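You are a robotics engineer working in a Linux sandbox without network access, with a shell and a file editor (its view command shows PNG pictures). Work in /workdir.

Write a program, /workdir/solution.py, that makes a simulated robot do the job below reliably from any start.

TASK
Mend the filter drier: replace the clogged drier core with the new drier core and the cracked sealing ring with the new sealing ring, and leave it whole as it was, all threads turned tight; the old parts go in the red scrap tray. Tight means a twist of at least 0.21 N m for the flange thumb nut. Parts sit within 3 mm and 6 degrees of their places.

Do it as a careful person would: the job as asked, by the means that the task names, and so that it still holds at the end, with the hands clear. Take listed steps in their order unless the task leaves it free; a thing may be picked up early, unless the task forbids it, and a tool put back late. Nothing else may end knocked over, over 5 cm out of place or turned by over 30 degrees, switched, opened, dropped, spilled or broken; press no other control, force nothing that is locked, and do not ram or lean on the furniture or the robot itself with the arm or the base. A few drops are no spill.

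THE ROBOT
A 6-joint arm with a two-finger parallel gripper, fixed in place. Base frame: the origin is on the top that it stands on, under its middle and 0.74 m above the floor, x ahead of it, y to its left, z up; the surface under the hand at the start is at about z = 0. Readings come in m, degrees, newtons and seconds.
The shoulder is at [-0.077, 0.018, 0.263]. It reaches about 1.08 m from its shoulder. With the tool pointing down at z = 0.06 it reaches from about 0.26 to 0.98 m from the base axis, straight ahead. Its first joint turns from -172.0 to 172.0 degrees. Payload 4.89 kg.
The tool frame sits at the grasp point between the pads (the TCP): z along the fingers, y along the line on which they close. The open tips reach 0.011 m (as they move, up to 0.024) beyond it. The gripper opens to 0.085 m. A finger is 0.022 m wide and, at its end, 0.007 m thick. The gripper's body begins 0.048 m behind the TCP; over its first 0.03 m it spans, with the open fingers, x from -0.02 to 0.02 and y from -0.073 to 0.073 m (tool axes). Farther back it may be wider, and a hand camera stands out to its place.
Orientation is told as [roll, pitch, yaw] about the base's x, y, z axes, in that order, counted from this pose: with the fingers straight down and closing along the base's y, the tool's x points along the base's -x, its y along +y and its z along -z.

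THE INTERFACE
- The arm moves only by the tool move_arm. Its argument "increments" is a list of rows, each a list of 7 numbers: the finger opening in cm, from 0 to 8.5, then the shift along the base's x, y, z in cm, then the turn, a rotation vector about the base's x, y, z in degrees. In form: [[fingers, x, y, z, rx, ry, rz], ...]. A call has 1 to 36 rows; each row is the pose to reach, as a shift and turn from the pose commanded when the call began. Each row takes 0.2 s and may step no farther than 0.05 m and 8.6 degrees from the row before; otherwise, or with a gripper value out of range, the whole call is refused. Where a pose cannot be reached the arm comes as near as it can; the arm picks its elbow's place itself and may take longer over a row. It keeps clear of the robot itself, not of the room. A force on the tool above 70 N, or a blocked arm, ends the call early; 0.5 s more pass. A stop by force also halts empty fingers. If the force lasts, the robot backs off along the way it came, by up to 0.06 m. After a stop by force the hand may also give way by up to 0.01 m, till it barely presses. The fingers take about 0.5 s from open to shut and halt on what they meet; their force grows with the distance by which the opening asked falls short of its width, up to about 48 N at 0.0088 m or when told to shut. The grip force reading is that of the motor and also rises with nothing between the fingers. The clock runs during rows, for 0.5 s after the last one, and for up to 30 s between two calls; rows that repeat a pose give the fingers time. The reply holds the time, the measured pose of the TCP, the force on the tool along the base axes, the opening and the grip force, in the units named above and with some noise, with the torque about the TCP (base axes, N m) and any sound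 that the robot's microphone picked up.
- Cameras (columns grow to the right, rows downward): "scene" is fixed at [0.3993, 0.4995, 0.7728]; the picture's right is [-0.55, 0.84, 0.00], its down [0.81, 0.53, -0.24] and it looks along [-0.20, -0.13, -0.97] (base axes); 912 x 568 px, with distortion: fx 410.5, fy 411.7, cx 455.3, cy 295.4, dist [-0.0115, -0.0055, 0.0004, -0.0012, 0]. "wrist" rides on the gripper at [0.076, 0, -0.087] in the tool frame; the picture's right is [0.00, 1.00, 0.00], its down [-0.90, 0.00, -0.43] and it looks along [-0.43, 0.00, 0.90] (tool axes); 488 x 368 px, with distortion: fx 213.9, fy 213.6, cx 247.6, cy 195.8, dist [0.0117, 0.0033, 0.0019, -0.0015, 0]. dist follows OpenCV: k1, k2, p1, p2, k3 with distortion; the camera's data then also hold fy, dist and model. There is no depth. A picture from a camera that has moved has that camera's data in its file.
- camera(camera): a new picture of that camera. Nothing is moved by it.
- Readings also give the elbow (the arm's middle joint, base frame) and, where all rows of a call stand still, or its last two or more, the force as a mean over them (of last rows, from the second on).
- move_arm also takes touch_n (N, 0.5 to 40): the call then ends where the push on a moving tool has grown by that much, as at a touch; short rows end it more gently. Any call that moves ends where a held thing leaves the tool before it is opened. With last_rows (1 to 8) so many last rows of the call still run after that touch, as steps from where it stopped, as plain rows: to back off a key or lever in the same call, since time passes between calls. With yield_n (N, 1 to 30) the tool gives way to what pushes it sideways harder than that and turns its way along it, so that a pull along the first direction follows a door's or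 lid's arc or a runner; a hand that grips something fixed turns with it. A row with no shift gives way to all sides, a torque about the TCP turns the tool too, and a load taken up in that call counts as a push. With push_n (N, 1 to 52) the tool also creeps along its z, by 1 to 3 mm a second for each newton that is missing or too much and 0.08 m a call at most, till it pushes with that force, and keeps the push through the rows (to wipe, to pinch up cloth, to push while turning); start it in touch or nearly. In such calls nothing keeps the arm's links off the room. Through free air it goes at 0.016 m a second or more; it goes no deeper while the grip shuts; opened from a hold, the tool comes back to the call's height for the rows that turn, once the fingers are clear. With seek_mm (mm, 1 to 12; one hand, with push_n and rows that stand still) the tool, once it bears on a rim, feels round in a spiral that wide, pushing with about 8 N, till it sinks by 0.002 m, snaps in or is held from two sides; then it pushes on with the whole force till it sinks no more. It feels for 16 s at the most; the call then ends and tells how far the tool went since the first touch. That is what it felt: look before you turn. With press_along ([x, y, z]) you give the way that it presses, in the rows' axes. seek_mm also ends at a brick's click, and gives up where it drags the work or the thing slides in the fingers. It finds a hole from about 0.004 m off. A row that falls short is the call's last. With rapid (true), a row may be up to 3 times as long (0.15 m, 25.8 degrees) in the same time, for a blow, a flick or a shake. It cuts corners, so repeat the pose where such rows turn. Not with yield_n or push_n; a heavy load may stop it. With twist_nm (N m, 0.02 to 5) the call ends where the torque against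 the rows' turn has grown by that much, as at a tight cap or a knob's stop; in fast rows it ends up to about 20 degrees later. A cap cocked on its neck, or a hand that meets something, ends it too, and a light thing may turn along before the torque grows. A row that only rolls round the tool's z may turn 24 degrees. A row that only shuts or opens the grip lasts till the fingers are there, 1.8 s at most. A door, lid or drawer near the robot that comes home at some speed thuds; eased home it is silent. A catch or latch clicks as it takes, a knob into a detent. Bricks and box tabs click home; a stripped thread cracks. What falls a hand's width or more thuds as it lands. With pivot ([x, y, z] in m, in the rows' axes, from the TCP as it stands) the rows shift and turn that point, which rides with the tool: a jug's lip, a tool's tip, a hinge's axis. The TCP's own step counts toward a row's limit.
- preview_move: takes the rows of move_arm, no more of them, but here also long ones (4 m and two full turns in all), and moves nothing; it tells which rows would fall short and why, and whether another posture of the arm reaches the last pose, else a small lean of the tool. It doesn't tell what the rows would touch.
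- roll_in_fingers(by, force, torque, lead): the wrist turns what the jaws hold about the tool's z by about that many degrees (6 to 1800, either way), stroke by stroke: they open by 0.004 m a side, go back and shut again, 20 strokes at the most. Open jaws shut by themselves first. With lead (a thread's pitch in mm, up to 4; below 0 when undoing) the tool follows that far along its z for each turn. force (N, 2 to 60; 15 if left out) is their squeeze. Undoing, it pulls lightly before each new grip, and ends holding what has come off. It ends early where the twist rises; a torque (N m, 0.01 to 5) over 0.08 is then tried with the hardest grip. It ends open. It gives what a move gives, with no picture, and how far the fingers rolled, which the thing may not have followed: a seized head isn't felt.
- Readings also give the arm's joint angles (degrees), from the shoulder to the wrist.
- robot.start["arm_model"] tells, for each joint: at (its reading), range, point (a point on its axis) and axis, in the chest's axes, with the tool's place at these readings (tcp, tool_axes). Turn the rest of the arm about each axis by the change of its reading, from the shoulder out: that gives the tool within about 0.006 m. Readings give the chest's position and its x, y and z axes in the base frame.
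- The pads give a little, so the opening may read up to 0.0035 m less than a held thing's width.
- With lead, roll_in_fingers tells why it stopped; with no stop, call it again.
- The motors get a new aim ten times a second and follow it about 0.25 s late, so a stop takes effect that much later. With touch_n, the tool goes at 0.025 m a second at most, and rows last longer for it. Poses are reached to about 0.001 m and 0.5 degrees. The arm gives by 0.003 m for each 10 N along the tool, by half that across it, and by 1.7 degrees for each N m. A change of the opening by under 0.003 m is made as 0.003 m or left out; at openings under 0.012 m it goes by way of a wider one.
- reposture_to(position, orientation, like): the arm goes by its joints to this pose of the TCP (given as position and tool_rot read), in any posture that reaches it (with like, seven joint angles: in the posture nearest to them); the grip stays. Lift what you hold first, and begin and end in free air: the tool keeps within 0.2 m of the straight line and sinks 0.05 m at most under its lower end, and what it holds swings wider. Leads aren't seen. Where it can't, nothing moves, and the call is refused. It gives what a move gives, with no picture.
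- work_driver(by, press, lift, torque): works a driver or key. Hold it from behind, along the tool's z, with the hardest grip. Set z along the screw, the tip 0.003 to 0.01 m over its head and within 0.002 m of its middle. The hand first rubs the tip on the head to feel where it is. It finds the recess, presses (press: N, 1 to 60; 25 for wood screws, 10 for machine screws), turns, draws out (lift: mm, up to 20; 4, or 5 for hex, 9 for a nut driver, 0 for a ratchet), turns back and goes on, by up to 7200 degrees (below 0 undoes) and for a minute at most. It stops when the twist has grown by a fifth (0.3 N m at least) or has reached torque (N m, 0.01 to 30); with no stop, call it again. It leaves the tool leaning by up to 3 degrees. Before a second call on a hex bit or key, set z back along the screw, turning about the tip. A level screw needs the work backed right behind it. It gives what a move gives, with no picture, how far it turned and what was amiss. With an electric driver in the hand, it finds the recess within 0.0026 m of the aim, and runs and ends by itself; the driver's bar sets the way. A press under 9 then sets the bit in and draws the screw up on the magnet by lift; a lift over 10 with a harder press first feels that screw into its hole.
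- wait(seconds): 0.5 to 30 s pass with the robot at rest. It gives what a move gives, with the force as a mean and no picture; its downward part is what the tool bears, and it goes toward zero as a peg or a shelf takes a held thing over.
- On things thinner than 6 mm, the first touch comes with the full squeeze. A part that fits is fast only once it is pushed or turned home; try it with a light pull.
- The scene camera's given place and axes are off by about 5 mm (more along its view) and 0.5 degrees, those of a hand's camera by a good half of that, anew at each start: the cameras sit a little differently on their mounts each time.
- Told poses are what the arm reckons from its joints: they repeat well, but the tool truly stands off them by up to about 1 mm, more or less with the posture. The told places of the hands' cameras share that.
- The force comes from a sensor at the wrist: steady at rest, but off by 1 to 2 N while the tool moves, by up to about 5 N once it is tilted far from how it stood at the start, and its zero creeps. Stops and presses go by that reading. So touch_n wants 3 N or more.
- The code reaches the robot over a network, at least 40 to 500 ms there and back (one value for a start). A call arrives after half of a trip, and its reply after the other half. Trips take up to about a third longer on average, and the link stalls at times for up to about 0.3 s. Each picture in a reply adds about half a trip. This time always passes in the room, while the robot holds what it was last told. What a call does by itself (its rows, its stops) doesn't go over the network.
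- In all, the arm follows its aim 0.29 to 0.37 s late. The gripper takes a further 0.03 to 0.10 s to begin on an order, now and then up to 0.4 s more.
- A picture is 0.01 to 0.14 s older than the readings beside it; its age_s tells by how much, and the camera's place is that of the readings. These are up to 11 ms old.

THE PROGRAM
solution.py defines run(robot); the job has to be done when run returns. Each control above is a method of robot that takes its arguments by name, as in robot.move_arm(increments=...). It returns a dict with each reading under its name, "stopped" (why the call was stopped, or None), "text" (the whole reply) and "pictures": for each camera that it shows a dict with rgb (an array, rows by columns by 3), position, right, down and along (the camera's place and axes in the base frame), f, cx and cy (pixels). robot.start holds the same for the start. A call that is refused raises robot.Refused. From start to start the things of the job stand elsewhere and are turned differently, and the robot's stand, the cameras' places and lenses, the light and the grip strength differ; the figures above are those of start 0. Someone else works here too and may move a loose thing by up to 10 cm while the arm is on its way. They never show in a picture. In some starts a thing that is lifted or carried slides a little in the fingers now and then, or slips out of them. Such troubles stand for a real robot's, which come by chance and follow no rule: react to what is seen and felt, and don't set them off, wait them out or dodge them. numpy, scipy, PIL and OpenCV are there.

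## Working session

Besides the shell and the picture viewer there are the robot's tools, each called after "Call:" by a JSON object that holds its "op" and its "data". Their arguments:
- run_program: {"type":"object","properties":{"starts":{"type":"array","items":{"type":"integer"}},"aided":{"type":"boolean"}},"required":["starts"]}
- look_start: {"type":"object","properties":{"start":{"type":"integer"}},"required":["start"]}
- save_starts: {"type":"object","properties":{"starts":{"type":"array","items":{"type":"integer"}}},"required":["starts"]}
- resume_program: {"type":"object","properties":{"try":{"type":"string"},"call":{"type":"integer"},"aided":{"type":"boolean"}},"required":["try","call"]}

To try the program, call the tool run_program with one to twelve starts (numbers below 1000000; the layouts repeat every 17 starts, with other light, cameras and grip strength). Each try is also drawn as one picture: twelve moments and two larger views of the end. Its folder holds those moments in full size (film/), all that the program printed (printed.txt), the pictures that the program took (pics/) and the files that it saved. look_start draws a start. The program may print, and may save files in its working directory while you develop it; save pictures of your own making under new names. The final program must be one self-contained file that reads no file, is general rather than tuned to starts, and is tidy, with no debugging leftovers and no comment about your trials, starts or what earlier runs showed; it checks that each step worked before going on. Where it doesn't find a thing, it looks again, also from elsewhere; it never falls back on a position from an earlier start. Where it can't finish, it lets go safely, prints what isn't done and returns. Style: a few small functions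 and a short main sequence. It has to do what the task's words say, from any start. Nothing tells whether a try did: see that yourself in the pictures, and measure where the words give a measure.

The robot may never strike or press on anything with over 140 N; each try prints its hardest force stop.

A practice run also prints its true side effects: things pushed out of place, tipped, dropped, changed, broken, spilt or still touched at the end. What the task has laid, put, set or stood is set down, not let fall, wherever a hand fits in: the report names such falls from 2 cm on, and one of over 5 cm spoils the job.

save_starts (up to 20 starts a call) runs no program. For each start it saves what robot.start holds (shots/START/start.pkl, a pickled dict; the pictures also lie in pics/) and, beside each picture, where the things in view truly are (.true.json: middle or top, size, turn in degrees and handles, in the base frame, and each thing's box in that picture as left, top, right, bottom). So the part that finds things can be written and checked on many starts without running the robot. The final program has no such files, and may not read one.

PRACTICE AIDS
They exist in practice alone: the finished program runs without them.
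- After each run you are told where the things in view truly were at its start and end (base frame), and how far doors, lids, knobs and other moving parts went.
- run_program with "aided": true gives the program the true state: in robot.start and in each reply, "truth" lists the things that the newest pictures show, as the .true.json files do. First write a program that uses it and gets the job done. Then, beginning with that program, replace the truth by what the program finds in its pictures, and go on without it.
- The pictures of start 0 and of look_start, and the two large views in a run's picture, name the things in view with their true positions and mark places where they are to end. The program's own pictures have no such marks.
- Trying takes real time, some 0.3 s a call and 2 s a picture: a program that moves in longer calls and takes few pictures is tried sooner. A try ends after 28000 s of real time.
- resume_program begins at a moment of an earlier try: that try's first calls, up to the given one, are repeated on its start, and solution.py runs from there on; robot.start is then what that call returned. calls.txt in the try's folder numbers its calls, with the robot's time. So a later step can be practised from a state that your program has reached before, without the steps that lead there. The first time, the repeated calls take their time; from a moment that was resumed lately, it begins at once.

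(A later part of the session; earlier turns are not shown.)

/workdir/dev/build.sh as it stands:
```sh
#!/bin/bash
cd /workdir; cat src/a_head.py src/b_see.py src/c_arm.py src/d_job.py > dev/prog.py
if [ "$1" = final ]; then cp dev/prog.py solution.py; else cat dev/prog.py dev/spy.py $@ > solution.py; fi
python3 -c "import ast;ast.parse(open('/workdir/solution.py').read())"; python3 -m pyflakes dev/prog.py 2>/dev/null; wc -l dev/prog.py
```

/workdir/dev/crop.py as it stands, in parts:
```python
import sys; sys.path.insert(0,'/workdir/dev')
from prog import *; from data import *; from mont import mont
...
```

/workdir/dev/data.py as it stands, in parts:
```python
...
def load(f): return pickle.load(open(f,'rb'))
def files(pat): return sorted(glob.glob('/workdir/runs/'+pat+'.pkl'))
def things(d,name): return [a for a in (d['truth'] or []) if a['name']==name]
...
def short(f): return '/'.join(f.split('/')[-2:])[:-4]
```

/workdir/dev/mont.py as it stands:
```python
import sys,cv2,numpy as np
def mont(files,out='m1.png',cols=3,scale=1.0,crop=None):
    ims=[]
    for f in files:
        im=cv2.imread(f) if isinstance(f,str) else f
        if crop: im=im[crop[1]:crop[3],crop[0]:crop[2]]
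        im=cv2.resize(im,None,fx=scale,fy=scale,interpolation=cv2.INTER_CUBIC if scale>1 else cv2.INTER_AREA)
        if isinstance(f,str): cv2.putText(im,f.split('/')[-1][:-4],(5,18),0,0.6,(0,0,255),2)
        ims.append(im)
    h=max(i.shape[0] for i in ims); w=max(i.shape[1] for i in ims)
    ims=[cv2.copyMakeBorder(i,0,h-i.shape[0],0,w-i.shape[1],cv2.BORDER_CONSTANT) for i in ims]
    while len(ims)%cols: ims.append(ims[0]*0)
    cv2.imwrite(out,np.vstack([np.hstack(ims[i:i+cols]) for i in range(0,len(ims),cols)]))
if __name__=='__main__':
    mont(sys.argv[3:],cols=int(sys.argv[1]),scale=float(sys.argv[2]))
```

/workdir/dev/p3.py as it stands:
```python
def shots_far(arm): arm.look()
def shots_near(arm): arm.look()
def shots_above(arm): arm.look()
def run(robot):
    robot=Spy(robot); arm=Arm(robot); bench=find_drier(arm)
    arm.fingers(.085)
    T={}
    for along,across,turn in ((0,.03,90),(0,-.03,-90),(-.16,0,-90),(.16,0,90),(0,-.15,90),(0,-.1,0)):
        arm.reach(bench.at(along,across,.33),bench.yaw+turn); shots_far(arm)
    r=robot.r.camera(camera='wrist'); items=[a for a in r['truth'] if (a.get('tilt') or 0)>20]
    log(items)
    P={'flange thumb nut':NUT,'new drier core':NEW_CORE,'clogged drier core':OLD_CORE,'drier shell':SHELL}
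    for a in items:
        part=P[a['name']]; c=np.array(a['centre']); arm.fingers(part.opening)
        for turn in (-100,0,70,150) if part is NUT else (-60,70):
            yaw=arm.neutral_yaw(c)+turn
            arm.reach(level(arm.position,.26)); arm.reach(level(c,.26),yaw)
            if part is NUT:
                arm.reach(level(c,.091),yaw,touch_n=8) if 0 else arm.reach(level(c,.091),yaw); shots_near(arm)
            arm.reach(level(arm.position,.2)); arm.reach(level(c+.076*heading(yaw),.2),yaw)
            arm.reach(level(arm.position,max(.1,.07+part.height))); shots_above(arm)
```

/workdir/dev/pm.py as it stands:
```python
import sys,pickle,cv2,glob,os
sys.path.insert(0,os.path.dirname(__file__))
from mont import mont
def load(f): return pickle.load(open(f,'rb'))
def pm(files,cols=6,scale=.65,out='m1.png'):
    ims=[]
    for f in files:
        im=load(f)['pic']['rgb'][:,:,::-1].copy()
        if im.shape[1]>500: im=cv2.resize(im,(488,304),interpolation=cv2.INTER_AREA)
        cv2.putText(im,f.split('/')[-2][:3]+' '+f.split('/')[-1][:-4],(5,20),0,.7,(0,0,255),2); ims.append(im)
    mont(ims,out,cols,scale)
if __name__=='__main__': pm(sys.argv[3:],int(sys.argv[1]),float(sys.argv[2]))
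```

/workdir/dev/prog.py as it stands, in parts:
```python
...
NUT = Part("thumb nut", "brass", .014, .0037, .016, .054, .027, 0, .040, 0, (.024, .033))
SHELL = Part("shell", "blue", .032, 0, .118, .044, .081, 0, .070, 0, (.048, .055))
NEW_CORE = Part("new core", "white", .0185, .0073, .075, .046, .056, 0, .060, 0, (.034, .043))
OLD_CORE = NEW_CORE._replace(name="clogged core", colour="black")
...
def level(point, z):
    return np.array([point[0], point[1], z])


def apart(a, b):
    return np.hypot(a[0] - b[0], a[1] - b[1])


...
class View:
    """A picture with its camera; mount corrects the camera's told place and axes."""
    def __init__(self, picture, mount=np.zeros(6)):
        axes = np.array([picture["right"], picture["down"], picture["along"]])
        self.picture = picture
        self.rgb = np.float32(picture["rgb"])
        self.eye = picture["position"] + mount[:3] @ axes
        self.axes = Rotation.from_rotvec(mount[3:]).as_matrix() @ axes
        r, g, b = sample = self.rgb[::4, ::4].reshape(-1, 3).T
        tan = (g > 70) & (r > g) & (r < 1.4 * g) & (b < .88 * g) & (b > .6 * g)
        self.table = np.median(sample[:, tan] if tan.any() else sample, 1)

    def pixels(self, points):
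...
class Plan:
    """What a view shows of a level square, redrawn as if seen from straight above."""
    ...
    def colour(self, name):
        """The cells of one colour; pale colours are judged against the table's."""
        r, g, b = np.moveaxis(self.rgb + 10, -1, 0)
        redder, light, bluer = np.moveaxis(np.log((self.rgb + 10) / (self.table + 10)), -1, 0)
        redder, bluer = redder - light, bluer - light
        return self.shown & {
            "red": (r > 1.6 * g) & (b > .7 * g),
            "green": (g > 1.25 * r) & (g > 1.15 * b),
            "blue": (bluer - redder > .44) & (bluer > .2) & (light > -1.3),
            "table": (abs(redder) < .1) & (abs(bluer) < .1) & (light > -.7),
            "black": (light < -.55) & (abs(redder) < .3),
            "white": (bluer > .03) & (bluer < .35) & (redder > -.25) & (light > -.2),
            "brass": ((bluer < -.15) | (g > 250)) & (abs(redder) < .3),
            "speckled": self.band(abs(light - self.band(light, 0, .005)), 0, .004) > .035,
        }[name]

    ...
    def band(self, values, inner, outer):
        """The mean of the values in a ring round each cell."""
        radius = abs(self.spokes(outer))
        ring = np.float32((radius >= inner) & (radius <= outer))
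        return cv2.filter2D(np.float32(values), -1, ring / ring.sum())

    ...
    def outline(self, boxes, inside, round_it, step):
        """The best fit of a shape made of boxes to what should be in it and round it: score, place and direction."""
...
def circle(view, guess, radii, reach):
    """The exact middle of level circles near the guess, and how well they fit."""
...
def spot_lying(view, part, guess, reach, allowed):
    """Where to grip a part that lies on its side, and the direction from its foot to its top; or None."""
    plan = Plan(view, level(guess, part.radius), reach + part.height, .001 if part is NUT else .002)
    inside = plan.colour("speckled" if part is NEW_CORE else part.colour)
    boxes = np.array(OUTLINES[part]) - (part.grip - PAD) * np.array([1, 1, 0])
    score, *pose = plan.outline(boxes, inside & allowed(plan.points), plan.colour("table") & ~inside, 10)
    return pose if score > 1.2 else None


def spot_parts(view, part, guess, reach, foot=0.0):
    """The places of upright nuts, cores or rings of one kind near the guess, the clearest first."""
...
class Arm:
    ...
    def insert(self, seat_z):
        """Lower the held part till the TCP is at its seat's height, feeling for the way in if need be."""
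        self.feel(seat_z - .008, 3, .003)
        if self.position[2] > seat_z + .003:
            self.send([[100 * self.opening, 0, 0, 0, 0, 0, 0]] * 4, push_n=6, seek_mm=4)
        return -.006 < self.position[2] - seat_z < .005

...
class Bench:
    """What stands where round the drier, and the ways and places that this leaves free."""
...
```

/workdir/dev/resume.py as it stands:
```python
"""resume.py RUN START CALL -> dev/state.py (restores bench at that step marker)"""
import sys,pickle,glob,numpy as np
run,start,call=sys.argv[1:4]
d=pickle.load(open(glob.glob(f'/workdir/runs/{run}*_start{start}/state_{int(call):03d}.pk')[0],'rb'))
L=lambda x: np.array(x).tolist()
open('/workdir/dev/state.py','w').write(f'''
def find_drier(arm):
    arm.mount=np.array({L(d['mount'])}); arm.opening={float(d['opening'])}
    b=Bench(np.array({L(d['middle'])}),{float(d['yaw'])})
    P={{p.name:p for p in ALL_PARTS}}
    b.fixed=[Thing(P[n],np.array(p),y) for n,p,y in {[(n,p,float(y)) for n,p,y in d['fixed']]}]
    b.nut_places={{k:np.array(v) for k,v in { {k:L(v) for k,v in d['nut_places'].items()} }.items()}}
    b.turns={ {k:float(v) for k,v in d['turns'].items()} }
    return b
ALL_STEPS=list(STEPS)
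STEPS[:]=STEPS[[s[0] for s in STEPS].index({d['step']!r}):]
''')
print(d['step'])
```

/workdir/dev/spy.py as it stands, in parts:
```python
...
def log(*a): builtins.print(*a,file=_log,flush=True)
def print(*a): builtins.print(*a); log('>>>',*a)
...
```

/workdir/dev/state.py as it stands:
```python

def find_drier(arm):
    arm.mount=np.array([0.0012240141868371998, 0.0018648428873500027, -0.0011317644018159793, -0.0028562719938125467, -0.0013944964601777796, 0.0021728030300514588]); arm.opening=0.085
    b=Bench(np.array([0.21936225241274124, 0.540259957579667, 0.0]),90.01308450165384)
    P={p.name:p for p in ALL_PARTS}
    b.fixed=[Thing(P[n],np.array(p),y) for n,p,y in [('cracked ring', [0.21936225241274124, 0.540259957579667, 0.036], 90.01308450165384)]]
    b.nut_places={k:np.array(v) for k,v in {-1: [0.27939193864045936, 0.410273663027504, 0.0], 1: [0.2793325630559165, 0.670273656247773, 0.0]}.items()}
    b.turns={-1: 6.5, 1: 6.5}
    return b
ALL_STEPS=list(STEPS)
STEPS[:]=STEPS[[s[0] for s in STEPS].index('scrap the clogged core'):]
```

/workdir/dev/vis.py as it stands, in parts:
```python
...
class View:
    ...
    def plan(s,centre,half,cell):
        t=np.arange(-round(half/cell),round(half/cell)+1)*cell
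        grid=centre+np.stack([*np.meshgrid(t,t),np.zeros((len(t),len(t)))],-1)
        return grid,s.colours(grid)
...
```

```bash
cd /workdir && cut -c1-200 runs/030_start1/log.txt | tail -12; python3 dev/pm.py 3 1 runs/030_start1/p*far.pkl
```

```text
6  t690 [249.9, 539.8, 330.1] 0 F [0, 0, 0] Tz -0.01 w85.1 f0  
7 SHOT shots_far
8  t693 [219.2, 380.2, 329.6] -0 F [1, 1, 0] Tz -0.01 w85.1 f0  
9 SHOT shots_far
10  t697 [219.1, 540.2, 330.2] 90 F [1, 0, 0] Tz -0.02 w85.1 f0  
11  t700 [219.3, 700.3, 329.9] 180 F [0, 0, 0] Tz -0.03 w85.1 f0  
12 SHOT shots_far
13  t703 [369.2, 540.2, 330.6] -180 F [0, 0, 0] Tz -0.02 w85.1 f0  
14 SHOT shots_far
15  t707 [319.7, 540.2, 329.5] 90 F [1, 0, 0] Tz -0.01 w85.1 f0  
16 SHOT shots_far
[]
```

View /workdir/m1.png

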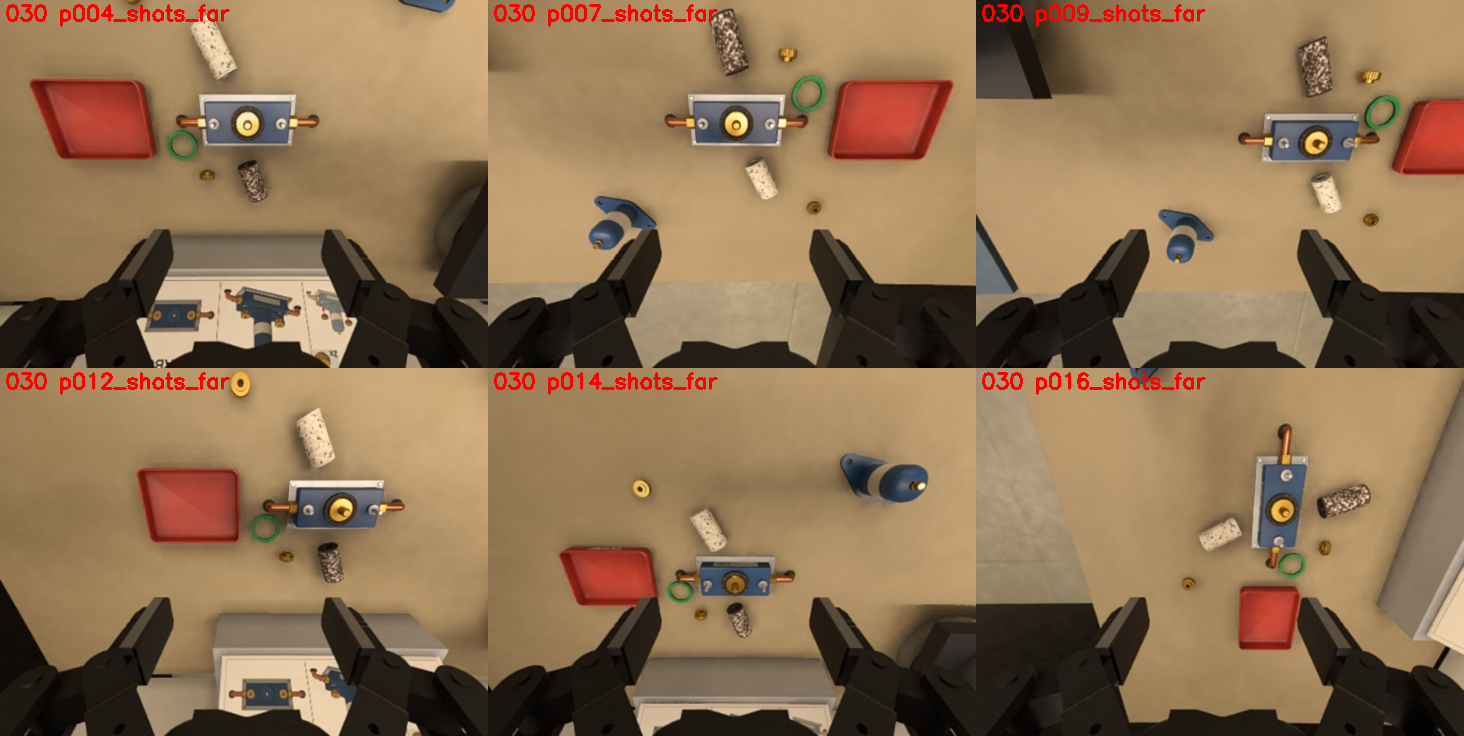

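```bash
cd /workdir && python3 dev/resume.py 028 11 252 && dev/build.sh dev/state.py dev/p3.py
```

```text
scrap the clogged core
1042 dev/prog.py
```

Call:
{"op": "resume_program", "data": {"try": "028_start11", "call": 252, "aided": true}}

```text
start 11: the program ran to its end; ended at 843 s after 112 calls; force stops 0; side effects: none; picture: runs/031_start11/film.png
truly, at the start (base frame, m): new drier core middle [0.449, 0.035, 0.038], turned -163.0 degrees; new sealing ring middle [0.517, -0.395, 0.004], turned 1.0 degrees; drier shell middle [0.615, -0.219, 0.103], turned -45.0 degrees; flange thumb nut middle [0.576, -0.179, 0.058], turned -45.0 degrees; flange thumb nut middle [0.655, -0.259, 0.058], turned -45.0 degrees; cracked sealing ring middle [0.615, -0.219, 0.04], turned -45.0 degrees; scrap top [0.799, -0.403, 0.004], turned -45.0 degrees; drier leaflet middle [0.872, 0.038, 0.243], turned -45.0 degrees
truly, at the end (base frame, m): new drier core middle [0.554, -0.091, 0.019], turned -151.0 degrees; new sealing ring middle [0.517, -0.395, 0.004], turned 1.0 degrees; drier shell middle [0.456, -0.292, 0.059], turned -159.0 degrees; flange thumb nut middle [0.446, -0.19, 0.008], turned -113.0 degrees; flange thumb nut middle [0.614, -0.432, 0.014], turned -119.0 degrees; clogged drier core middle [0.735, -0.144, 0.019], turned 12.0 degrees; cracked sealing ring middle [0.615, -0.219, 0.04], turned -45.0 degrees; scrap top [0.799, -0.403, 0.004], turned -45.0 degrees; drier leaflet middle [0.872, 0.038, 0.243], turned -45.0 degrees; red scrap tray middle [0.799, -0.403, 0.015], turned -45.0 degrees
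```

```bash
cd /workdir && cat > dev/nutcrops.py <<'E'
import sys; sys.path.insert(0,'/workdir/dev')
from prog import *; from data import *; from mont import mont
ims=[]
for tag in ('near','above'):
  for f in files(f'0[23][91]_*/p*shots_{tag}'):
    d=load(f); v=View(d['pic'],d['mount'])
    for a in things(d,'flange thumb nut'):
        if apart(cen(a),d['pos'] if tag=='near' else v.eye)<.02 and cen(a)[2]<.03:
            x,y=v.pixels(cen(a)); size=64
            im=cv2.resize(cv2.getRectSubPix(d['pic']['rgb'],(size,size),(float(x),float(y))),(192,192),interpolation=cv2.INTER_CUBIC)[:,:,::-1].copy()
            cv2.putText(im,f"{short(f)[4:18]} {a['tilt']}",(3,15),0,.45,(0,0,255),1)
            ims.append(im)
mont(ims,'m1.png',8,1)
E
python3 dev/nutcrops.py
```

```text
(no output)
```

View /workdir/m1.png

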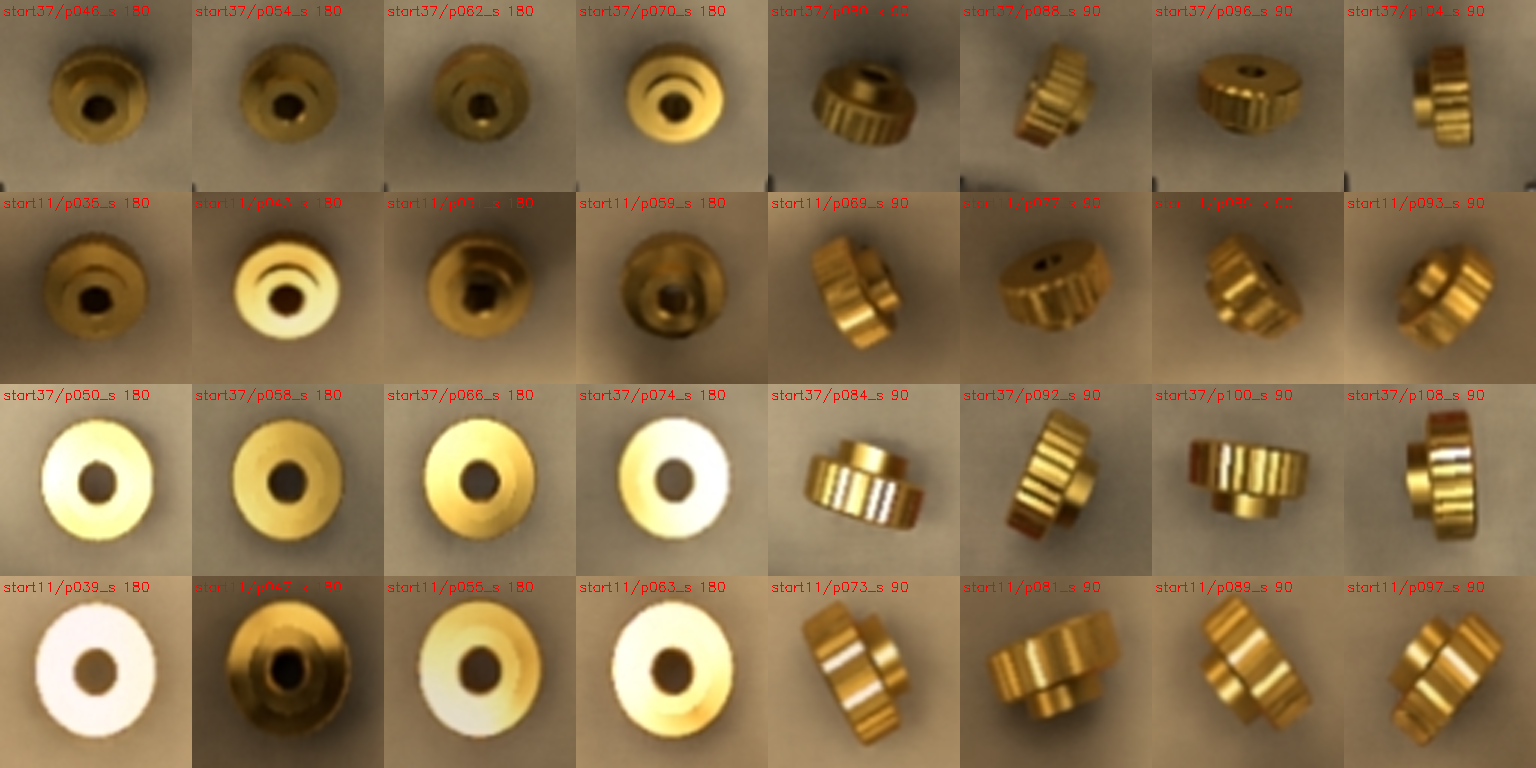

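```bash
cd /workdir && cat > dev/nuttest.py <<'E'
import sys; sys.path.insert(0,'/workdir/dev')
from prog import *; from data import *
rows={0:[],90:[],180:[]}
for f in files('0[12]*/p*look_closer')+files('0[23][91]_*/p*shots_near'):
    d=load(f)
    if d.get('mount') is None or abs(d['pos'][2]-.091)>.004: continue
    v=View(d['pic'],d['mount'])
    for a in things(d,'flange thumb nut'):
        if apart(cen(a),d['pos'])<.01 and cen(a)[2]<.03:
            top=level(cen(a),.016)
            w,fw=circle(v,top,(NUT.radius,),.006); b,fb=circle(v,top,(NUT.bore,),.006); j,fj=circle(v,top,(NUT.radius,NUT.bore),.006)
            found=spot_parts(v,NUT,cen(a),.05)
            rows[int(round(a['tilt']/90)*90)].append((apart(w,b)*1000,fw,fb,fj,len(found)))
np.set_printoptions(precision=2,suppress=True,linewidth=150)
for k,r in rows.items():
    r=np.array(r); print(k,len(r))
    print(np.percentile(r,[0,5,50,95,100],axis=0) if k==0 else r)
E
python3 dev/nuttest.py
```

```text
0 24
[[0.05 0.31 0.55 0.38 1.  ]
 [0.11 0.39 0.55 0.43 1.  ]
 [0.33 0.45 0.7  0.55 1.  ]
 [0.63 0.76 0.83 0.77 1.  ]
 [0.69 0.78 0.83 0.8  1.  ]]
90 11
[[5.3  0.31 0.42 0.2  1.  ]
 [4.94 0.34 0.45 0.28 1.  ]
 [7.02 0.28 0.41 0.27 0.  ]
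 [3.98 0.24 0.39 0.2  0.  ]
 [5.66 0.16 0.2  0.14 0.  ]
 [5.88 0.28 0.13 0.19 0.  ]
 [7.88 0.14 0.26 0.12 0.  ]
 [9.47 0.22 0.27 0.15 0.  ]
 [6.87 0.23 0.16 0.15 0.  ]
 [5.81 0.2  0.24 0.17 0.  ]
 [6.5  0.19 0.27 0.17 0.  ]]
180 8
[[2.19 0.42 0.39 0.36 1.  ]
 [1.89 0.46 0.44 0.36 1.  ]
 [1.68 0.42 0.44 0.34 1.  ]
 [3.43 0.65 0.37 0.49 1.  ]
 [1.91 0.46 0.48 0.37 1.  ]
 [1.98 0.76 0.4  0.57 1.  ]
 [2.35 0.41 0.31 0.33 1.  ]
 [1.64 0.41 0.28 0.31 1.  ]]
```

```bash
cd /workdir && python3 - <<'E'
import re
p='src/b_see.py'; s=open(p).read()
s=s.replace('''        redder, bluer = redder - light, bluer - light
        return''','''        redder, bluer = redder - light, bluer - light
        if name.startswith("speckled"):
            shade = self.band(light, 0, .005)
            specks = self.band(abs(light - shade), 0, .004)
            return self.shown & ((specks > .1) & (shade < -.2) if "black" in name else (specks > .02) & (shade > -.1))
        return''')
s=s.replace('''            "speckled": self.band(abs(light - self.band(light, 0, .005)), 0, .004) > .035,
''','')
s=s.replace('''    """Where to grip a part that lies on its side, and the direction from its foot to its top; or None."""''','''    """The best match for a part on its side: score, where to grip it, and the direction from its foot to its top."""''')
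s=s.replace('''    inside = plan.colour("speckled" if part is NEW_CORE else part.colour)
''','''    inside = plan.colour("speckled " + part.colour if part in (NEW_CORE, OLD_CORE) else part.colour)
''')
s=s.replace('''    score, *pose = plan.outline(boxes, inside & allowed(plan.points), plan.colour("table") & ~inside, 10)
    return pose if score > 1.2 else None
''','''    return plan.outline(boxes, inside & allowed(plan.points), plan.colour("table") & ~inside, 10)
''')
open(p,'w').write(s)
E
dev/build.sh >/dev/null; cat > dev/lyvis.py <<'E'
import sys; sys.path.insert(0,'/workdir/dev')
from prog import *; from data import *; from mont import mont
ims=[]
for f in sys.argv[1:]:
    d=load(f); v=View(d['pic'],d['mount']); far='far' in f
    c=level(d['pos'] if far else v.eye,.0185)
    P=Plan(v,c,.2 if far else .12,.002)
    im=np.uint8(P.rgb)[::-1,:,::-1]
    m=np.zeros_like(im); m[P.colour('table')[::-1]]=(60,90,90); m[P.colour('speckled black')[::-1]]=(0,0,255); m[P.colour('speckled white')[::-1]]=(255,255,255);m[P.colour('blue')[::-1]]=(255,0,0)
    ims+= [cv2.resize(x,(256,256),interpolation=cv2.INTER_NEAREST) for x in (im,m)]
mont(ims,'m1.png',6,1)
E
python3 dev/lyvis.py runs/029_start37/p003_* runs/030_start1/p004* runs/031_start11/p00[2-7]*far* runs/029_start37/p{022,035,116,122}* $(ls runs/031_start11/*above* | sed -n '1p;2p;11p;12p')
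```

```text
(no output)
```

View /workdir/m1.png

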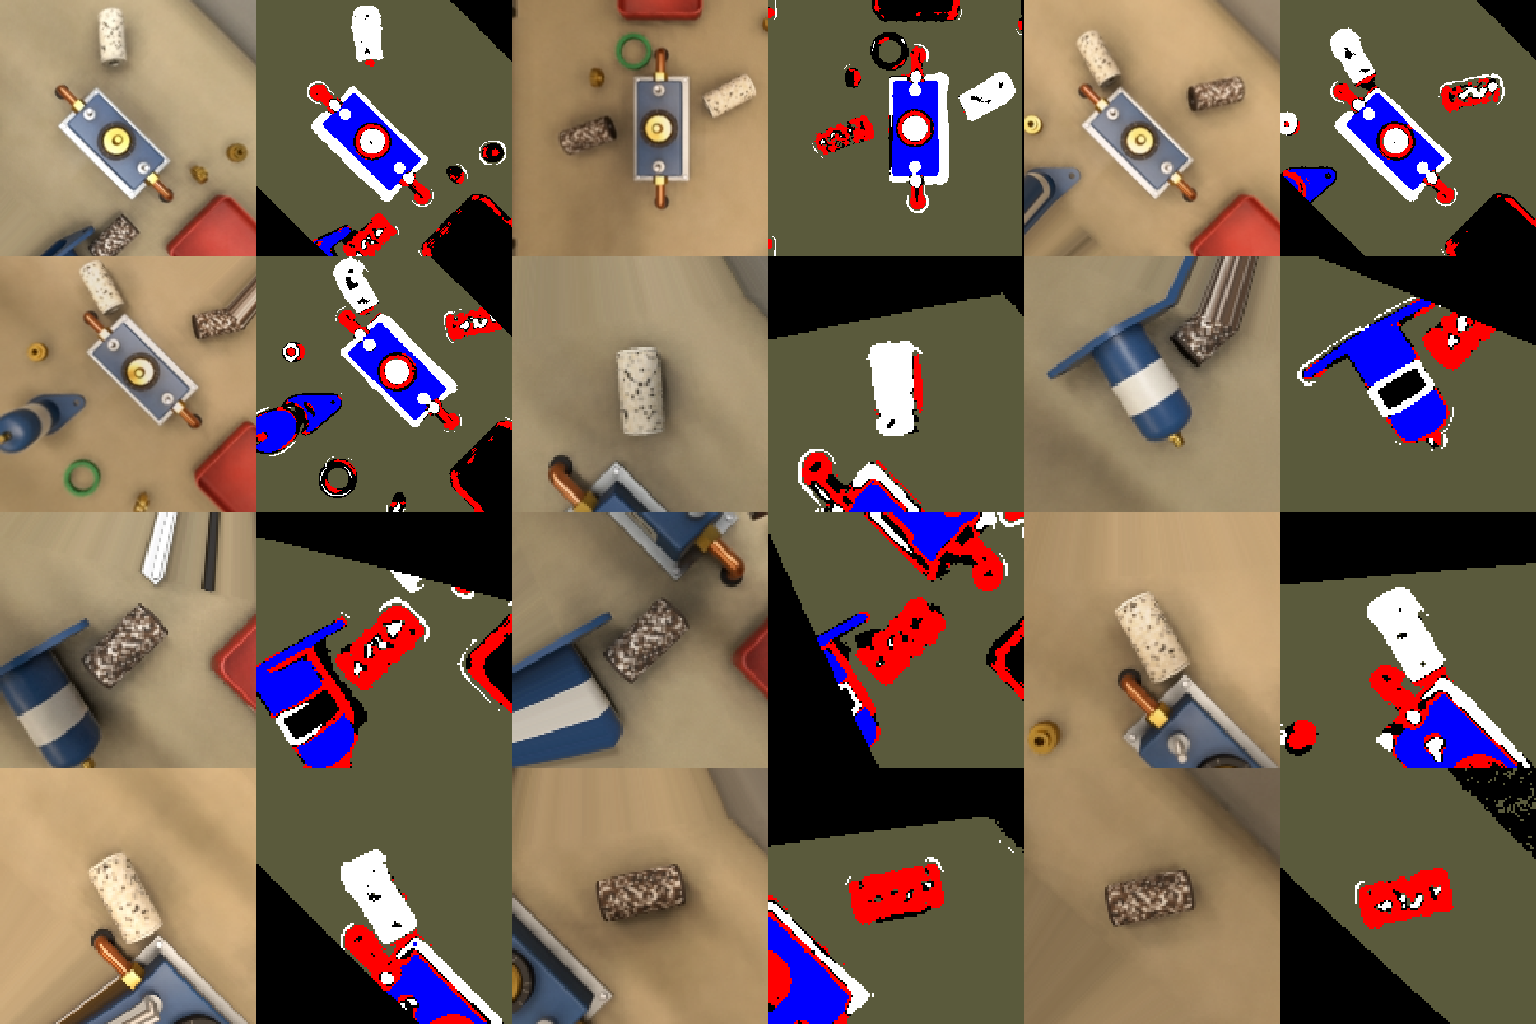

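```bash
cd /workdir && python3 - <<'E'
p='src/b_see.py'; s=open(p).read()
s=s.replace('''        if name.startswith("speckled"):
            shade = self.band(light, 0, .005)
            specks = self.band(abs(light - shade), 0, .004)
            return self.shown & ((specks > .1) & (shade < -.2) if "black" in name else (specks > .02) & (shade > -.1))
''','''        shade = self.band(light, 0, .005)
        specks = self.band(abs(light - shade), 0, .004)
''')
s=s.replace('''        }[name]''','''            "speckled black": (specks > .1) & (shade < .1),
            "speckled white": (specks > .02) & (specks < .15) & (shade > -.25),
        }[name]''')
open(p,'w').write(s)
E
dev/build.sh >/dev/null; cat > dev/lytest.py <<'E'
import sys; sys.path.insert(0,'/workdir/dev')
from prog import *; from data import *
from multiprocessing import Pool
N={'flange thumb nut':NUT,'new drier core':NEW_CORE,'clogged drier core':OLD_CORE,'drier shell':SHELL}
def bench_of(f):
    import os
    r=os.path.dirname(f); st=sorted(glob.glob(r+'/state_*.pk')) or sorted(glob.glob('/workdir/runs/028_'+r.split('_')[-1]+'/state_*.pk'))
    s=load(st[0]); return Bench(s['middle'],s['yaw'])
def one(f):
    d=load(f); v=View(d['pic'],d['mount']); b=bench_of(f); out=[]
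    if not d['truth']: return out
    for n,part in N.items():
        ly=[a for a in things(d,n) if 60<a['tilt']<120]
        if 'above' in f:
            ly=[a for a in ly if apart(cen(a),v.eye)<.02]
            if not ly: continue
            sc,pl,yw=spot_lying(v,part,cen(ly[0]),.05,b.on_table)
        else: sc,pl,yw=spot_lying(v,part,b.middle,.45,b.on_table)
        e=min([apart(pl,cen(a)) for a in ly],default=9)
        loc=np.round([(pl-b.middle)@b.along,(pl-b.middle)@b.across],2)
        out.append(('above' if 'above' in f else 'far',part.name,short(f),round(sc,2),round(e*1000,1),yw,[a['yaw'] for a in ly],loc))
    return out
if __name__=='__main__':
    fs=files('0[23][91]_*/p*shots_far')+files('0[23][91]_*/p*shots_above')+files('028_start37/p25*survey')+files('028_start11/p2[45]*survey')+files('025_*/p1[0-5]*survey')[::2]
    R=sum(Pool(8).map(one,fs),[])
    for k in ('far','above'):
        for part in N.values():
            r=[x for x in R if x[0]==k and x[1]==part.name]
            print(k,part.name,'true',sorted(x[3] for x in r if x[4]<20))
            print('     false',[(x[3],x[2][:3]+x[2][9:17],x[7].tolist()) for x in sorted(r,key=lambda x:-x[3]) if x[4]>=20][:4])
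            if k=='above': print('     ',[(x[4],x[5],x[6]) for x in r])
E
nproc; time python3 dev/lytest.py 2>&1 | sed 's/np.float64//g; s/np.float32//g'
```

```text
2
far thumb nut true [(1.66), (1.67), (1.69), (1.71), (1.74), (1.75), (1.75), (1.75), (1.75), (1.76)]
     false [((1.71), '02937/p015_', [0.14, 0.12]), ((1.71), '02837/p250_', [0.14, 0.12]), ((1.7), '02937/p013_', [0.15, 0.12]), ((1.69), '02536/p103_', [0.13, -0.05])]
far new core true [(1.39), (1.4), (1.49), (1.5), (1.51), (1.53), (1.53)]
     false [((1.61), '03111/p012_', [0.03, 0.15]), ((1.61), '03111/p014_', [0.04, 0.16]), ((1.58), '02811/p247_', [0.03, 0.15]), ((1.53), '02937/p011_', [-0.14, 0.12])]
far clogged core true [(1.39), (1.41), (1.42), (1.48), (1.49), (1.5), (1.53), (1.54), (1.59), (1.61), (1.64), (1.64), (1.66), (1.68), (1.73)]
     false [((1.4), '025203/p104', [0.23, 0.21]), ((1.31), '02539/p109_', [-0.21, 0.2]), ((1.24), '03111/p014_', [-0.28, 0.11]), ((1.21), '025202/p112', [-0.13, 0.0])]
far shell true [(1.19), (1.36)]
     false [((1.45), '03111/p016_', [-0.05, -0.14]), ((1.42), '03111/p014_', [-0.08, -0.16]), ((1.41), '02811/p247_', [-0.07, -0.16]), ((1.41), '02539/p109_', [-0.16, -0.17])]
above thumb nut true [(1.61), (1.73), (1.74), (1.74), (1.75), (1.78), (1.78), (1.79)]
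     false []
      [((3.4), 210, [123.0]), ((3.2), 210, [123.0]), ((3.0), 210, [123.0]), ((3.6), 210, [123.0]), ((3.2), 150, [-119.0]), ((3.1), 150, [-119.0]), ((3.6), 150, [-119.0]), ((3.6), 150, [-119.0])]
above new core true [(1.41), (1.41), (1.45)]
     false [((1.41), '03111/p023_', [-0.15, 0.06])]
      [((12.6), 270, [-86.0]), ((15.3), 90, [-86.0]), ((20.4), 160, [-151.0]), ((13.4), 120, [-151.0])]
above clogged core true [(1.59), (1.6), (1.64), (1.69)]
     false []
      [((2.8), 220, [-175.0]), ((2.8), 50, [-175.0]), ((2.0), 190, [12.0]), ((4.1), 190, [12.0])]
above shell true []
     false [((1.45), '02937/p035_', [0.08, -0.19]), ((1.32), '02937/p041_', [0.08, -0.19])]
      [((21.1), 120, [-149.0]), ((21.6), 120, [-149.0])]
real	1m22.168s
user	2m38.969s
sys	0m2.643s
```

```bash
cd /workdir && python3 - <<'E'
p='src/b_see.py'; s=open(p).read()
s=s.replace('''        shade = self.band(light, 0, .005)
        specks = self.band(abs(light - shade), 0, .004)
''','')
s=s.replace('''            "speckled black": (specks > .1) & (shade < .1),
            "speckled white": (specks > .02) & (specks < .15) & (shade > -.25),
''','''            "speckled": self.band(abs(light - self.band(light, 0, .005)), 0, .004) > .12,
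''')
s=s.replace('''plan.colour("speckled " + part.colour if part in (NEW_CORE, OLD_CORE) else part.colour)''','''plan.colour("speckled" if part is OLD_CORE else part.colour)''')
open(p,'w').write(s)
E
dev/build.sh >/dev/null; time python3 dev/lytest.py 2>&1 | sed 's/np.float64//g; s/np.float32//g; s/(\([0-9.]*\))/\1/g' | grep -v nut
```

```text
     false [(1.71, '02937/p015_', [0.14, 0.12]), (1.71, '02837/p250_', [0.14, 0.12]), (1.7, '02937/p013_', [0.15, 0.12]), (1.69, '02536/p103_', [0.13, -0.05])]
far new core true [1.49, 1.58, 1.59, 1.61, 1.64, 1.64, 1.67, 1.69, 1.69, 1.7, 1.72, 1.75, 1.8, 1.82]
     false [(1.6, '02937/p011_', [-0.13, 0.13]), (1.54, '02937/p013_', [-0.02, -0.1]), (1.51, '02536/p103_', [0.14, 0.11]), (1.49, '025203/p104', [-0.19, 0.07])]
far clogged core true [1.23, 1.28, 1.29, 1.35, 1.37, 1.38, 1.39, 1.45, 1.45, 1.56, 1.57, 1.64, 1.65, 1.68, 1.73]
     false [(1.34, '025203/p104', [0.23, 0.21]), (1.21, '025200/p114', [-0.13, 0.07]), (1.2, '02536/p103_', [-0.13, 0.07]), (1.19, '02539/p109_', [-0.21, 0.2])]
far shell true [1.19, 1.36]
     false [(1.45, '03111/p016_', [-0.05, -0.14]), (1.42, '03111/p014_', [-0.08, -0.16]), (1.41, '02811/p247_', [-0.07, -0.16]), (1.41, '02539/p109_', [-0.16, -0.17])]
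     false []
      [(3.4, 210, [123.0]), (3.2, 210, [123.0]), (3.0, 210, [123.0]), (3.6, 210, [123.0]), (3.2, 150, [-119.0]), (3.1, 150, [-119.0]), (3.6, 150, [-119.0]), (3.6, 150, [-119.0])]
above new core true [1.69, 1.72, 1.72, 1.72]
     false []
      [(6.0, 90, [-86.0]), (7.0, 90, [-86.0]), (6.4, 120, [-151.0]), (4.2, 120, [-151.0])]
above clogged core true [1.6, 1.6, 1.67, 1.71]
     false []
      [(1.4, 220, [-175.0]), (2.2, 50, [-175.0]), (3.2, 190, [12.0]), (4.1, 190, [12.0])]
above shell true []
     false [(1.45, '02937/p035_', [0.08, -0.19]), (1.32, '02937/p041_', [0.08, -0.19])]
      [(21.1, 120, [-149.0]), (21.6, 120, [-149.0])]
real	1m24.058s
user	2m42.830s
sys	0m2.692s
```

```bash
cd /workdir && grep -h "robot's body" runs/*/log.txt | cut -c1-260 | head -20; python3 - <<'E'
import json,glob,numpy as np
seen={}
for f in glob.glob('shots/*/pics/*scene*.true.json'):
    s=int(f.split('/')[1]); T=json.load(open(f)); T=T if isinstance(T,list) else T.get('things',T)
    for a in T:
        if a['name'] in('new drier core','new sealing ring','drier shell','scrap'):
            c=np.array(a.get('centre',a.get('top')))
            seen.setdefault(a['name'],[]).append((round(np.degrees(np.arctan2(c[1],c[0]-.06))),s%17,c[:2].tolist()))
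for k,v in seen.items(): v.sort(); print(k,len(v),v[:4],v[-2:])
E
```

```text
1 move t 1.0 [-0.247, -0.7284, 0.4442] -0.1 F [-0.8, -0.4, -0.8] Tz -0.01 w 0.0853 0.1  ["out of reach, approached as far as the arm can: row 1 (row 1: the arm would meet the robot's body; short by 0.027 m and "]
3 move t 2.2 [-0.2472, -0.7284, 0.4443] 0.0 F [-1.1, -0.4, -1.0] Tz -0.01 w 0.0853 0.0  ["out of reach, approached as far as the arm can: row 1 (row 1: the arm would meet the robot's body; short by 0.039 m and "]
4 move t 3.3 [-0.2472, -0.7284, 0.4443] -0.1 F [-0.9, -0.4, -0.8] Tz -0.01 w 0.0853 0.0  ["out of reach, approached as far as the arm can: row 1 (row 1: the arm would meet the robot's body; short by 0.038 m and "]
6 move t 5.9 [-0.2472, -0.7284, 0.4442] 0.0 F [-0.9, -0.6, -1.1] Tz -0.01 w 0.0605 0.0  ["out of reach, approached as far as the arm can: row 1 (row 1: the arm would meet the robot's body; short by 0.038 m and "]
7 move t 6.9 [-0.2472, -0.7284, 0.4442] 0.0 F [-1.1, -0.6, -0.7] Tz -0.01 w 0.0605 0.0  ["out of reach, approached as far as the arm can: row 1 (row 1: the arm would meet the robot's body; short by 0.038 m and "]
9 move t 8.2 [-0.2472, -0.7284, 0.4442] 0.0 F [-0.8, -0.6, -0.7] Tz 0.0 w 0.0605 0.1  ["out of reach, approached as far as the arm can: row 1 (row 1: the arm would meet the robot's body; short by 0.04 m and 6"]
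10 move t 9.2 [-0.2472, -0.7284, 0.4442] -0.1 F [-0.9, -0.5, -0.8] Tz -0.01 w 0.0605 0.1  ["out of reach, approached as far as the arm can: row 1 (row 1: the arm would meet the robot's body; short by 0.04 m and 6"]
12 feel t 10.4 [-0.2472, -0.7284, 0.4442] 0.0 F [-1.0, -0.6, -0.8] Tz -0.01 w 0.0605 0.0  ["out of reach, approached as far as the arm can: row 1 (row 1: the arm would meet the robot's body; short by 0.018 m and "]
19 move t 15.0 [-0.2342, -0.7217, 0.4685] -1.6 F [-1.0, -1.3, -0.3] Tz 0.01 w 0.0 35.8  ["out of reach, approached as far as the arm can: row 1 (row 1: the arm would meet the robot's body; short by 0.024 m and "]
20 move t 16.1 [-0.2343, -0.7218, 0.4686] -1.6 F [-0.7, -1.3, -0.4] Tz 0.0 w 0.0 36.2  ["out of reach, approached as far as the arm can: row 1 (row 1: the arm would meet the robot's body; short by 0.039 m and "]
22 move t 18.5 [-0.2343, -0.7218, 0.4685] -1.6 F [-0.8, -1.1, -0.3] Tz 0.01 w 0.0199 0.0  ["out of reach, approached as far as the arm can: row 1 (row 1: the arm would meet the robot's body; short by 0.039 m and "]
23 move t 19.5 [-0.2343, -0.7218, 0.4685] -1.6 F [-0.6, -1.1, -0.3] Tz 0.01 w 0.0199 0.1  ["out of reach, approached as far as the arm can: row 1 (row 1: the arm would meet the robot's body; short by 0.039 m and "]
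25 move t 20.8 [-0.2343, -0.7218, 0.4685] -1.6 F [-0.7, -1.3, -0.5] Tz 0.01 w 0.0199 0.0  ["out of reach, approached as far as the arm can: row 1 (row 1: the arm would meet the robot's body; short by 0.04 m and 4"]
26 move t 21.8 [-0.2343, -0.7218, 0.4685] -1.6 F [-0.9, -1.3, -0.4] Tz 0.0 w 0.0199 0.0  ["out of reach, approached as far as the arm can: row 1 (row 1: the arm would meet the robot's body; short by 0.04 m and 4"]
28 feel t 23.0 [-0.2343, -0.7218, 0.4685] -1.6 F [-0.8, -1.3, -0.4] Tz 0.0 w 0.0199 0.1  ["out of reach, approached as far as the arm can: row 1 (row 1: the arm would meet the robot's body; short by 0.023 m and "]
35 move t 27.5 [-0.2275, -0.7158, 0.489] -3.1 F [-0.7, -0.1, -0.8] Tz 0.01 w 0.0061 0.0  ["out of reach, approached as far as the arm can: row 1 (row 1: the arm would meet the robot's body; short by 0.03 m and 5"]
36 move t 28.5 [-0.2275, -0.7158, 0.489] -3.1 F [-0.7, -0.1, -1.1] Tz 0.01 w 0.0061 0.1  ["out of reach, approached as far as the arm can: row 1 (row 1: the arm would meet the robot's body; short by 0.039 m and "]
38 move t 31.2 [-0.2274, -0.7159, 0.4889] -3.3 F [-0.5, -0.2, -0.5] Tz 0.0 w 0.0601 0.1  ["out of reach, approached as far as the arm can: row 1 (row 1: the arm would meet the robot's body; short by 0.039 m and "]
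39 move t 32.2 [-0.2275, -0.7159, 0.4889] -3.3 F [-0.7, -0.3, -0.8] Tz 0.0 w 0.0601 0.1  ["out of reach, approached as far as the arm can: row 1 (row 1: the arm would meet the robot's body; short by 0.039 m and "]
41 move t 33.4 [-0.2275, -0.7159, 0.4889] -3.3 F [-0.7, -0.1, -0.7] Tz 0.0 w 0.0601 0.1  ["out of reach, approached as far as the arm can: row 1 (row 1: the arm would meet the robot's body; short by 0.038 m and "]
new drier core 57 [(-75, 6, [0.167, -0.403]), (-75, 6, [0.167, -0.403]), (-75, 6, [0.167, -0.403]), (-75, 6, [0.167, -0.403])] [(96, 12, [0.012, 0.477]), (96, 12, [0.012, 0.477])]
new sealing ring 57 [(-85, 13, [0.111, -0.59]), (-85, 13, [0.111, -0.59]), (-85, 13, [0.111, -0.59]), (-64, 16, [0.412, -0.725])] [(94, 0, [0.019, 0.611]), (94, 0, [0.019, 0.611])]
drier shell 57 [(-70, 6, [0.28, -0.59]), (-70, 6, [0.28, -0.59]), (-70, 6, [0.28, -0.59]), (-70, 6, [0.28, -0.59])] [(79, 5, [0.17, 0.59]), (79, 12, [0.169, 0.54])]
scrap 57 [(-75, 6, [0.28, -0.85]), (-75, 6, [0.28, -0.85]), (-75, 6, [0.28, -0.85]), (-75, 6, [0.28, -0.85])] [(83, 5, [0.17, 0.85]), (83, 5, [0.17, 0.85])]
```

```bash
cd /workdir && for r in 028_start40 028_start203 028_start201; do echo "-- $r"; grep -m1 "drier" runs/$r/log.txt | cut -c1-100; grep -B3 -m2 "out of reach" runs/$r/log.txt | cut -c1-230; done; python3 - <<'E'
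import glob,re,numpy as np
# reached poses at low bearing, with J6 angle
P=[]
for f in glob.glob('runs/02[0-9]*/log.txt'):
    for l in open(f):
        m=re.match(r'\d+ (\S+) t\d+ \[(.*?)\] (\S+) F',l)
        if m:
            p=np.array(eval('['+m[2]+']'))/1000; b=np.degrees(np.arctan2(p[1],p[0]-.06))
            if b<-80: P.append((round(b),p.round(2).tolist(),m[3],'body' in l,f.split('/')[1]))
P.sort(); 
for p in P[:14]: print(p)
E
```

```text
-- 028_start40
1 SHOT find_drier/find_drier
120 sabotage/pick_up/feel t433 [258.9, -419.4, 27.2] 150 F [0, 0, 0] Tz 0.02 w40.3 f0 [('nut', [0, 0, -19], 0)] 
121 sabotage/pick_up/grip/fingers t435 [258.9, -419.4, 27.2] 150 F [0, 0, 0] Tz 0.02 w29.6 f45 [('nut', [0, 0, -19], 0)] 
122 sabotage/travel/rise/move t436 [258.8, -419.5, 113.7] 150 F [0, -1, -1] Tz 0.0 w29.6 f44 [('nut', [0, 0, -19], 0)] 
123 sabotage/travel/move t440 [20.1, -487.3, 114.0] -115 F [0, -1, -1] Tz 0.01 w29.6 f45 [('nut', [0, 0, -19], 0)] ['out of reach, approached as far as the arm can: row 13 (row 13: the arm would meet the rob']
124 sabotage/travel/move t441 [20.4, -487.2, 114.0] -115 F [0, -1, 0] Tz 0.01 w29.6 f45 [('nut', [-1, 0, -19], 0)] ['out of reach, approached as far as the arm can: row 1 (row 1: the arm would meet the robot']
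-- 028_start203
1 SHOT find_drier/find_drier
116 sabotage/pick_up/feel t416 [220.5, -460.1, 26.7] 170 F [1, 1, 0] Tz 0.0 w39.8 f0 [('nut', [0, 0, -19], 0)] 
117 sabotage/pick_up/grip/fingers t417 [220.5, -460.1, 26.9] 170 F [1, 1, 1] Tz 0.0 w30.0 f45 [('nut', [1, 0, -19], 0)] 
118 sabotage/travel/rise/move t418 [220.6, -460.1, 44.7] 170 F [0, 1, -1] Tz 0.0 w30.0 f45 [('nut', [1, 0, -19], 0)] 
119 sabotage/travel/move t421 [32.3, -487.0, 45.2] -119 F [1, 0, -1] Tz 0.0 w30.0 f45 [('nut', [0, 0, -19], 0)] ['out of reach, approached as far as the arm can: row 10 (row 10: the arm would meet the rob']
-- 028_start201
1 SHOT find_drier/find_drier
165 survey/survey/travel/move t470 [169.2, 489.4, 329.7] 90 F [0, 0, 0] Tz 0.02 w60.0 f0  
166 survey/survey/travel/move t473 [139.2, 490.6, 329.8] 0 F [0, 0, 0] Tz 0.02 w60.0 f0  
167 SHOT survey/survey
168 survey/survey/travel/move t475 [161.3, 373.9, 330.0] 0 F [0, 0, 0] Tz 0.02 w60.0 f0  ['out of reach, approached as far as the arm can: row 4 (row 4: the arm would meet the robot']
(-114, [-0.27, -0.73, 0.45], '0', False, '024_start43')
(-114, [-0.26, -0.73, 0.45], '0', False, '024_start40')
(-114, [-0.26, -0.73, 0.45], '0', False, '028_start40')
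(-103, [-0.12, -0.78, 0.45], '-0', False, '024_start43')
(-103, [-0.12, -0.77, 0.42], '0', False, '024_start112')
(-99, [-0.06, -0.79, 0.45], '0', False, '024_start40')
(-99, [-0.06, -0.79, 0.45], '0', False, '028_start40')
(-95, [0.02, -0.49, 0.11], '-115', False, '028_start40')
(-95, [0.02, -0.49, 0.11], '-115', False, '028_start40')
(-95, [0.02, -0.49, 0.11], '-115', False, '028_start40')
(-93, [0.03, -0.49, 0.05], '-119', False, '028_start203')
(-92, [0.03, -0.79, 0.42], '0', False, '024_start112')
(-91, [0.04, -0.8, 0.45], '-0', False, '024_start43')
(-90, [0.06, -0.49, 0.03], '-119', False, '028_start203')
```

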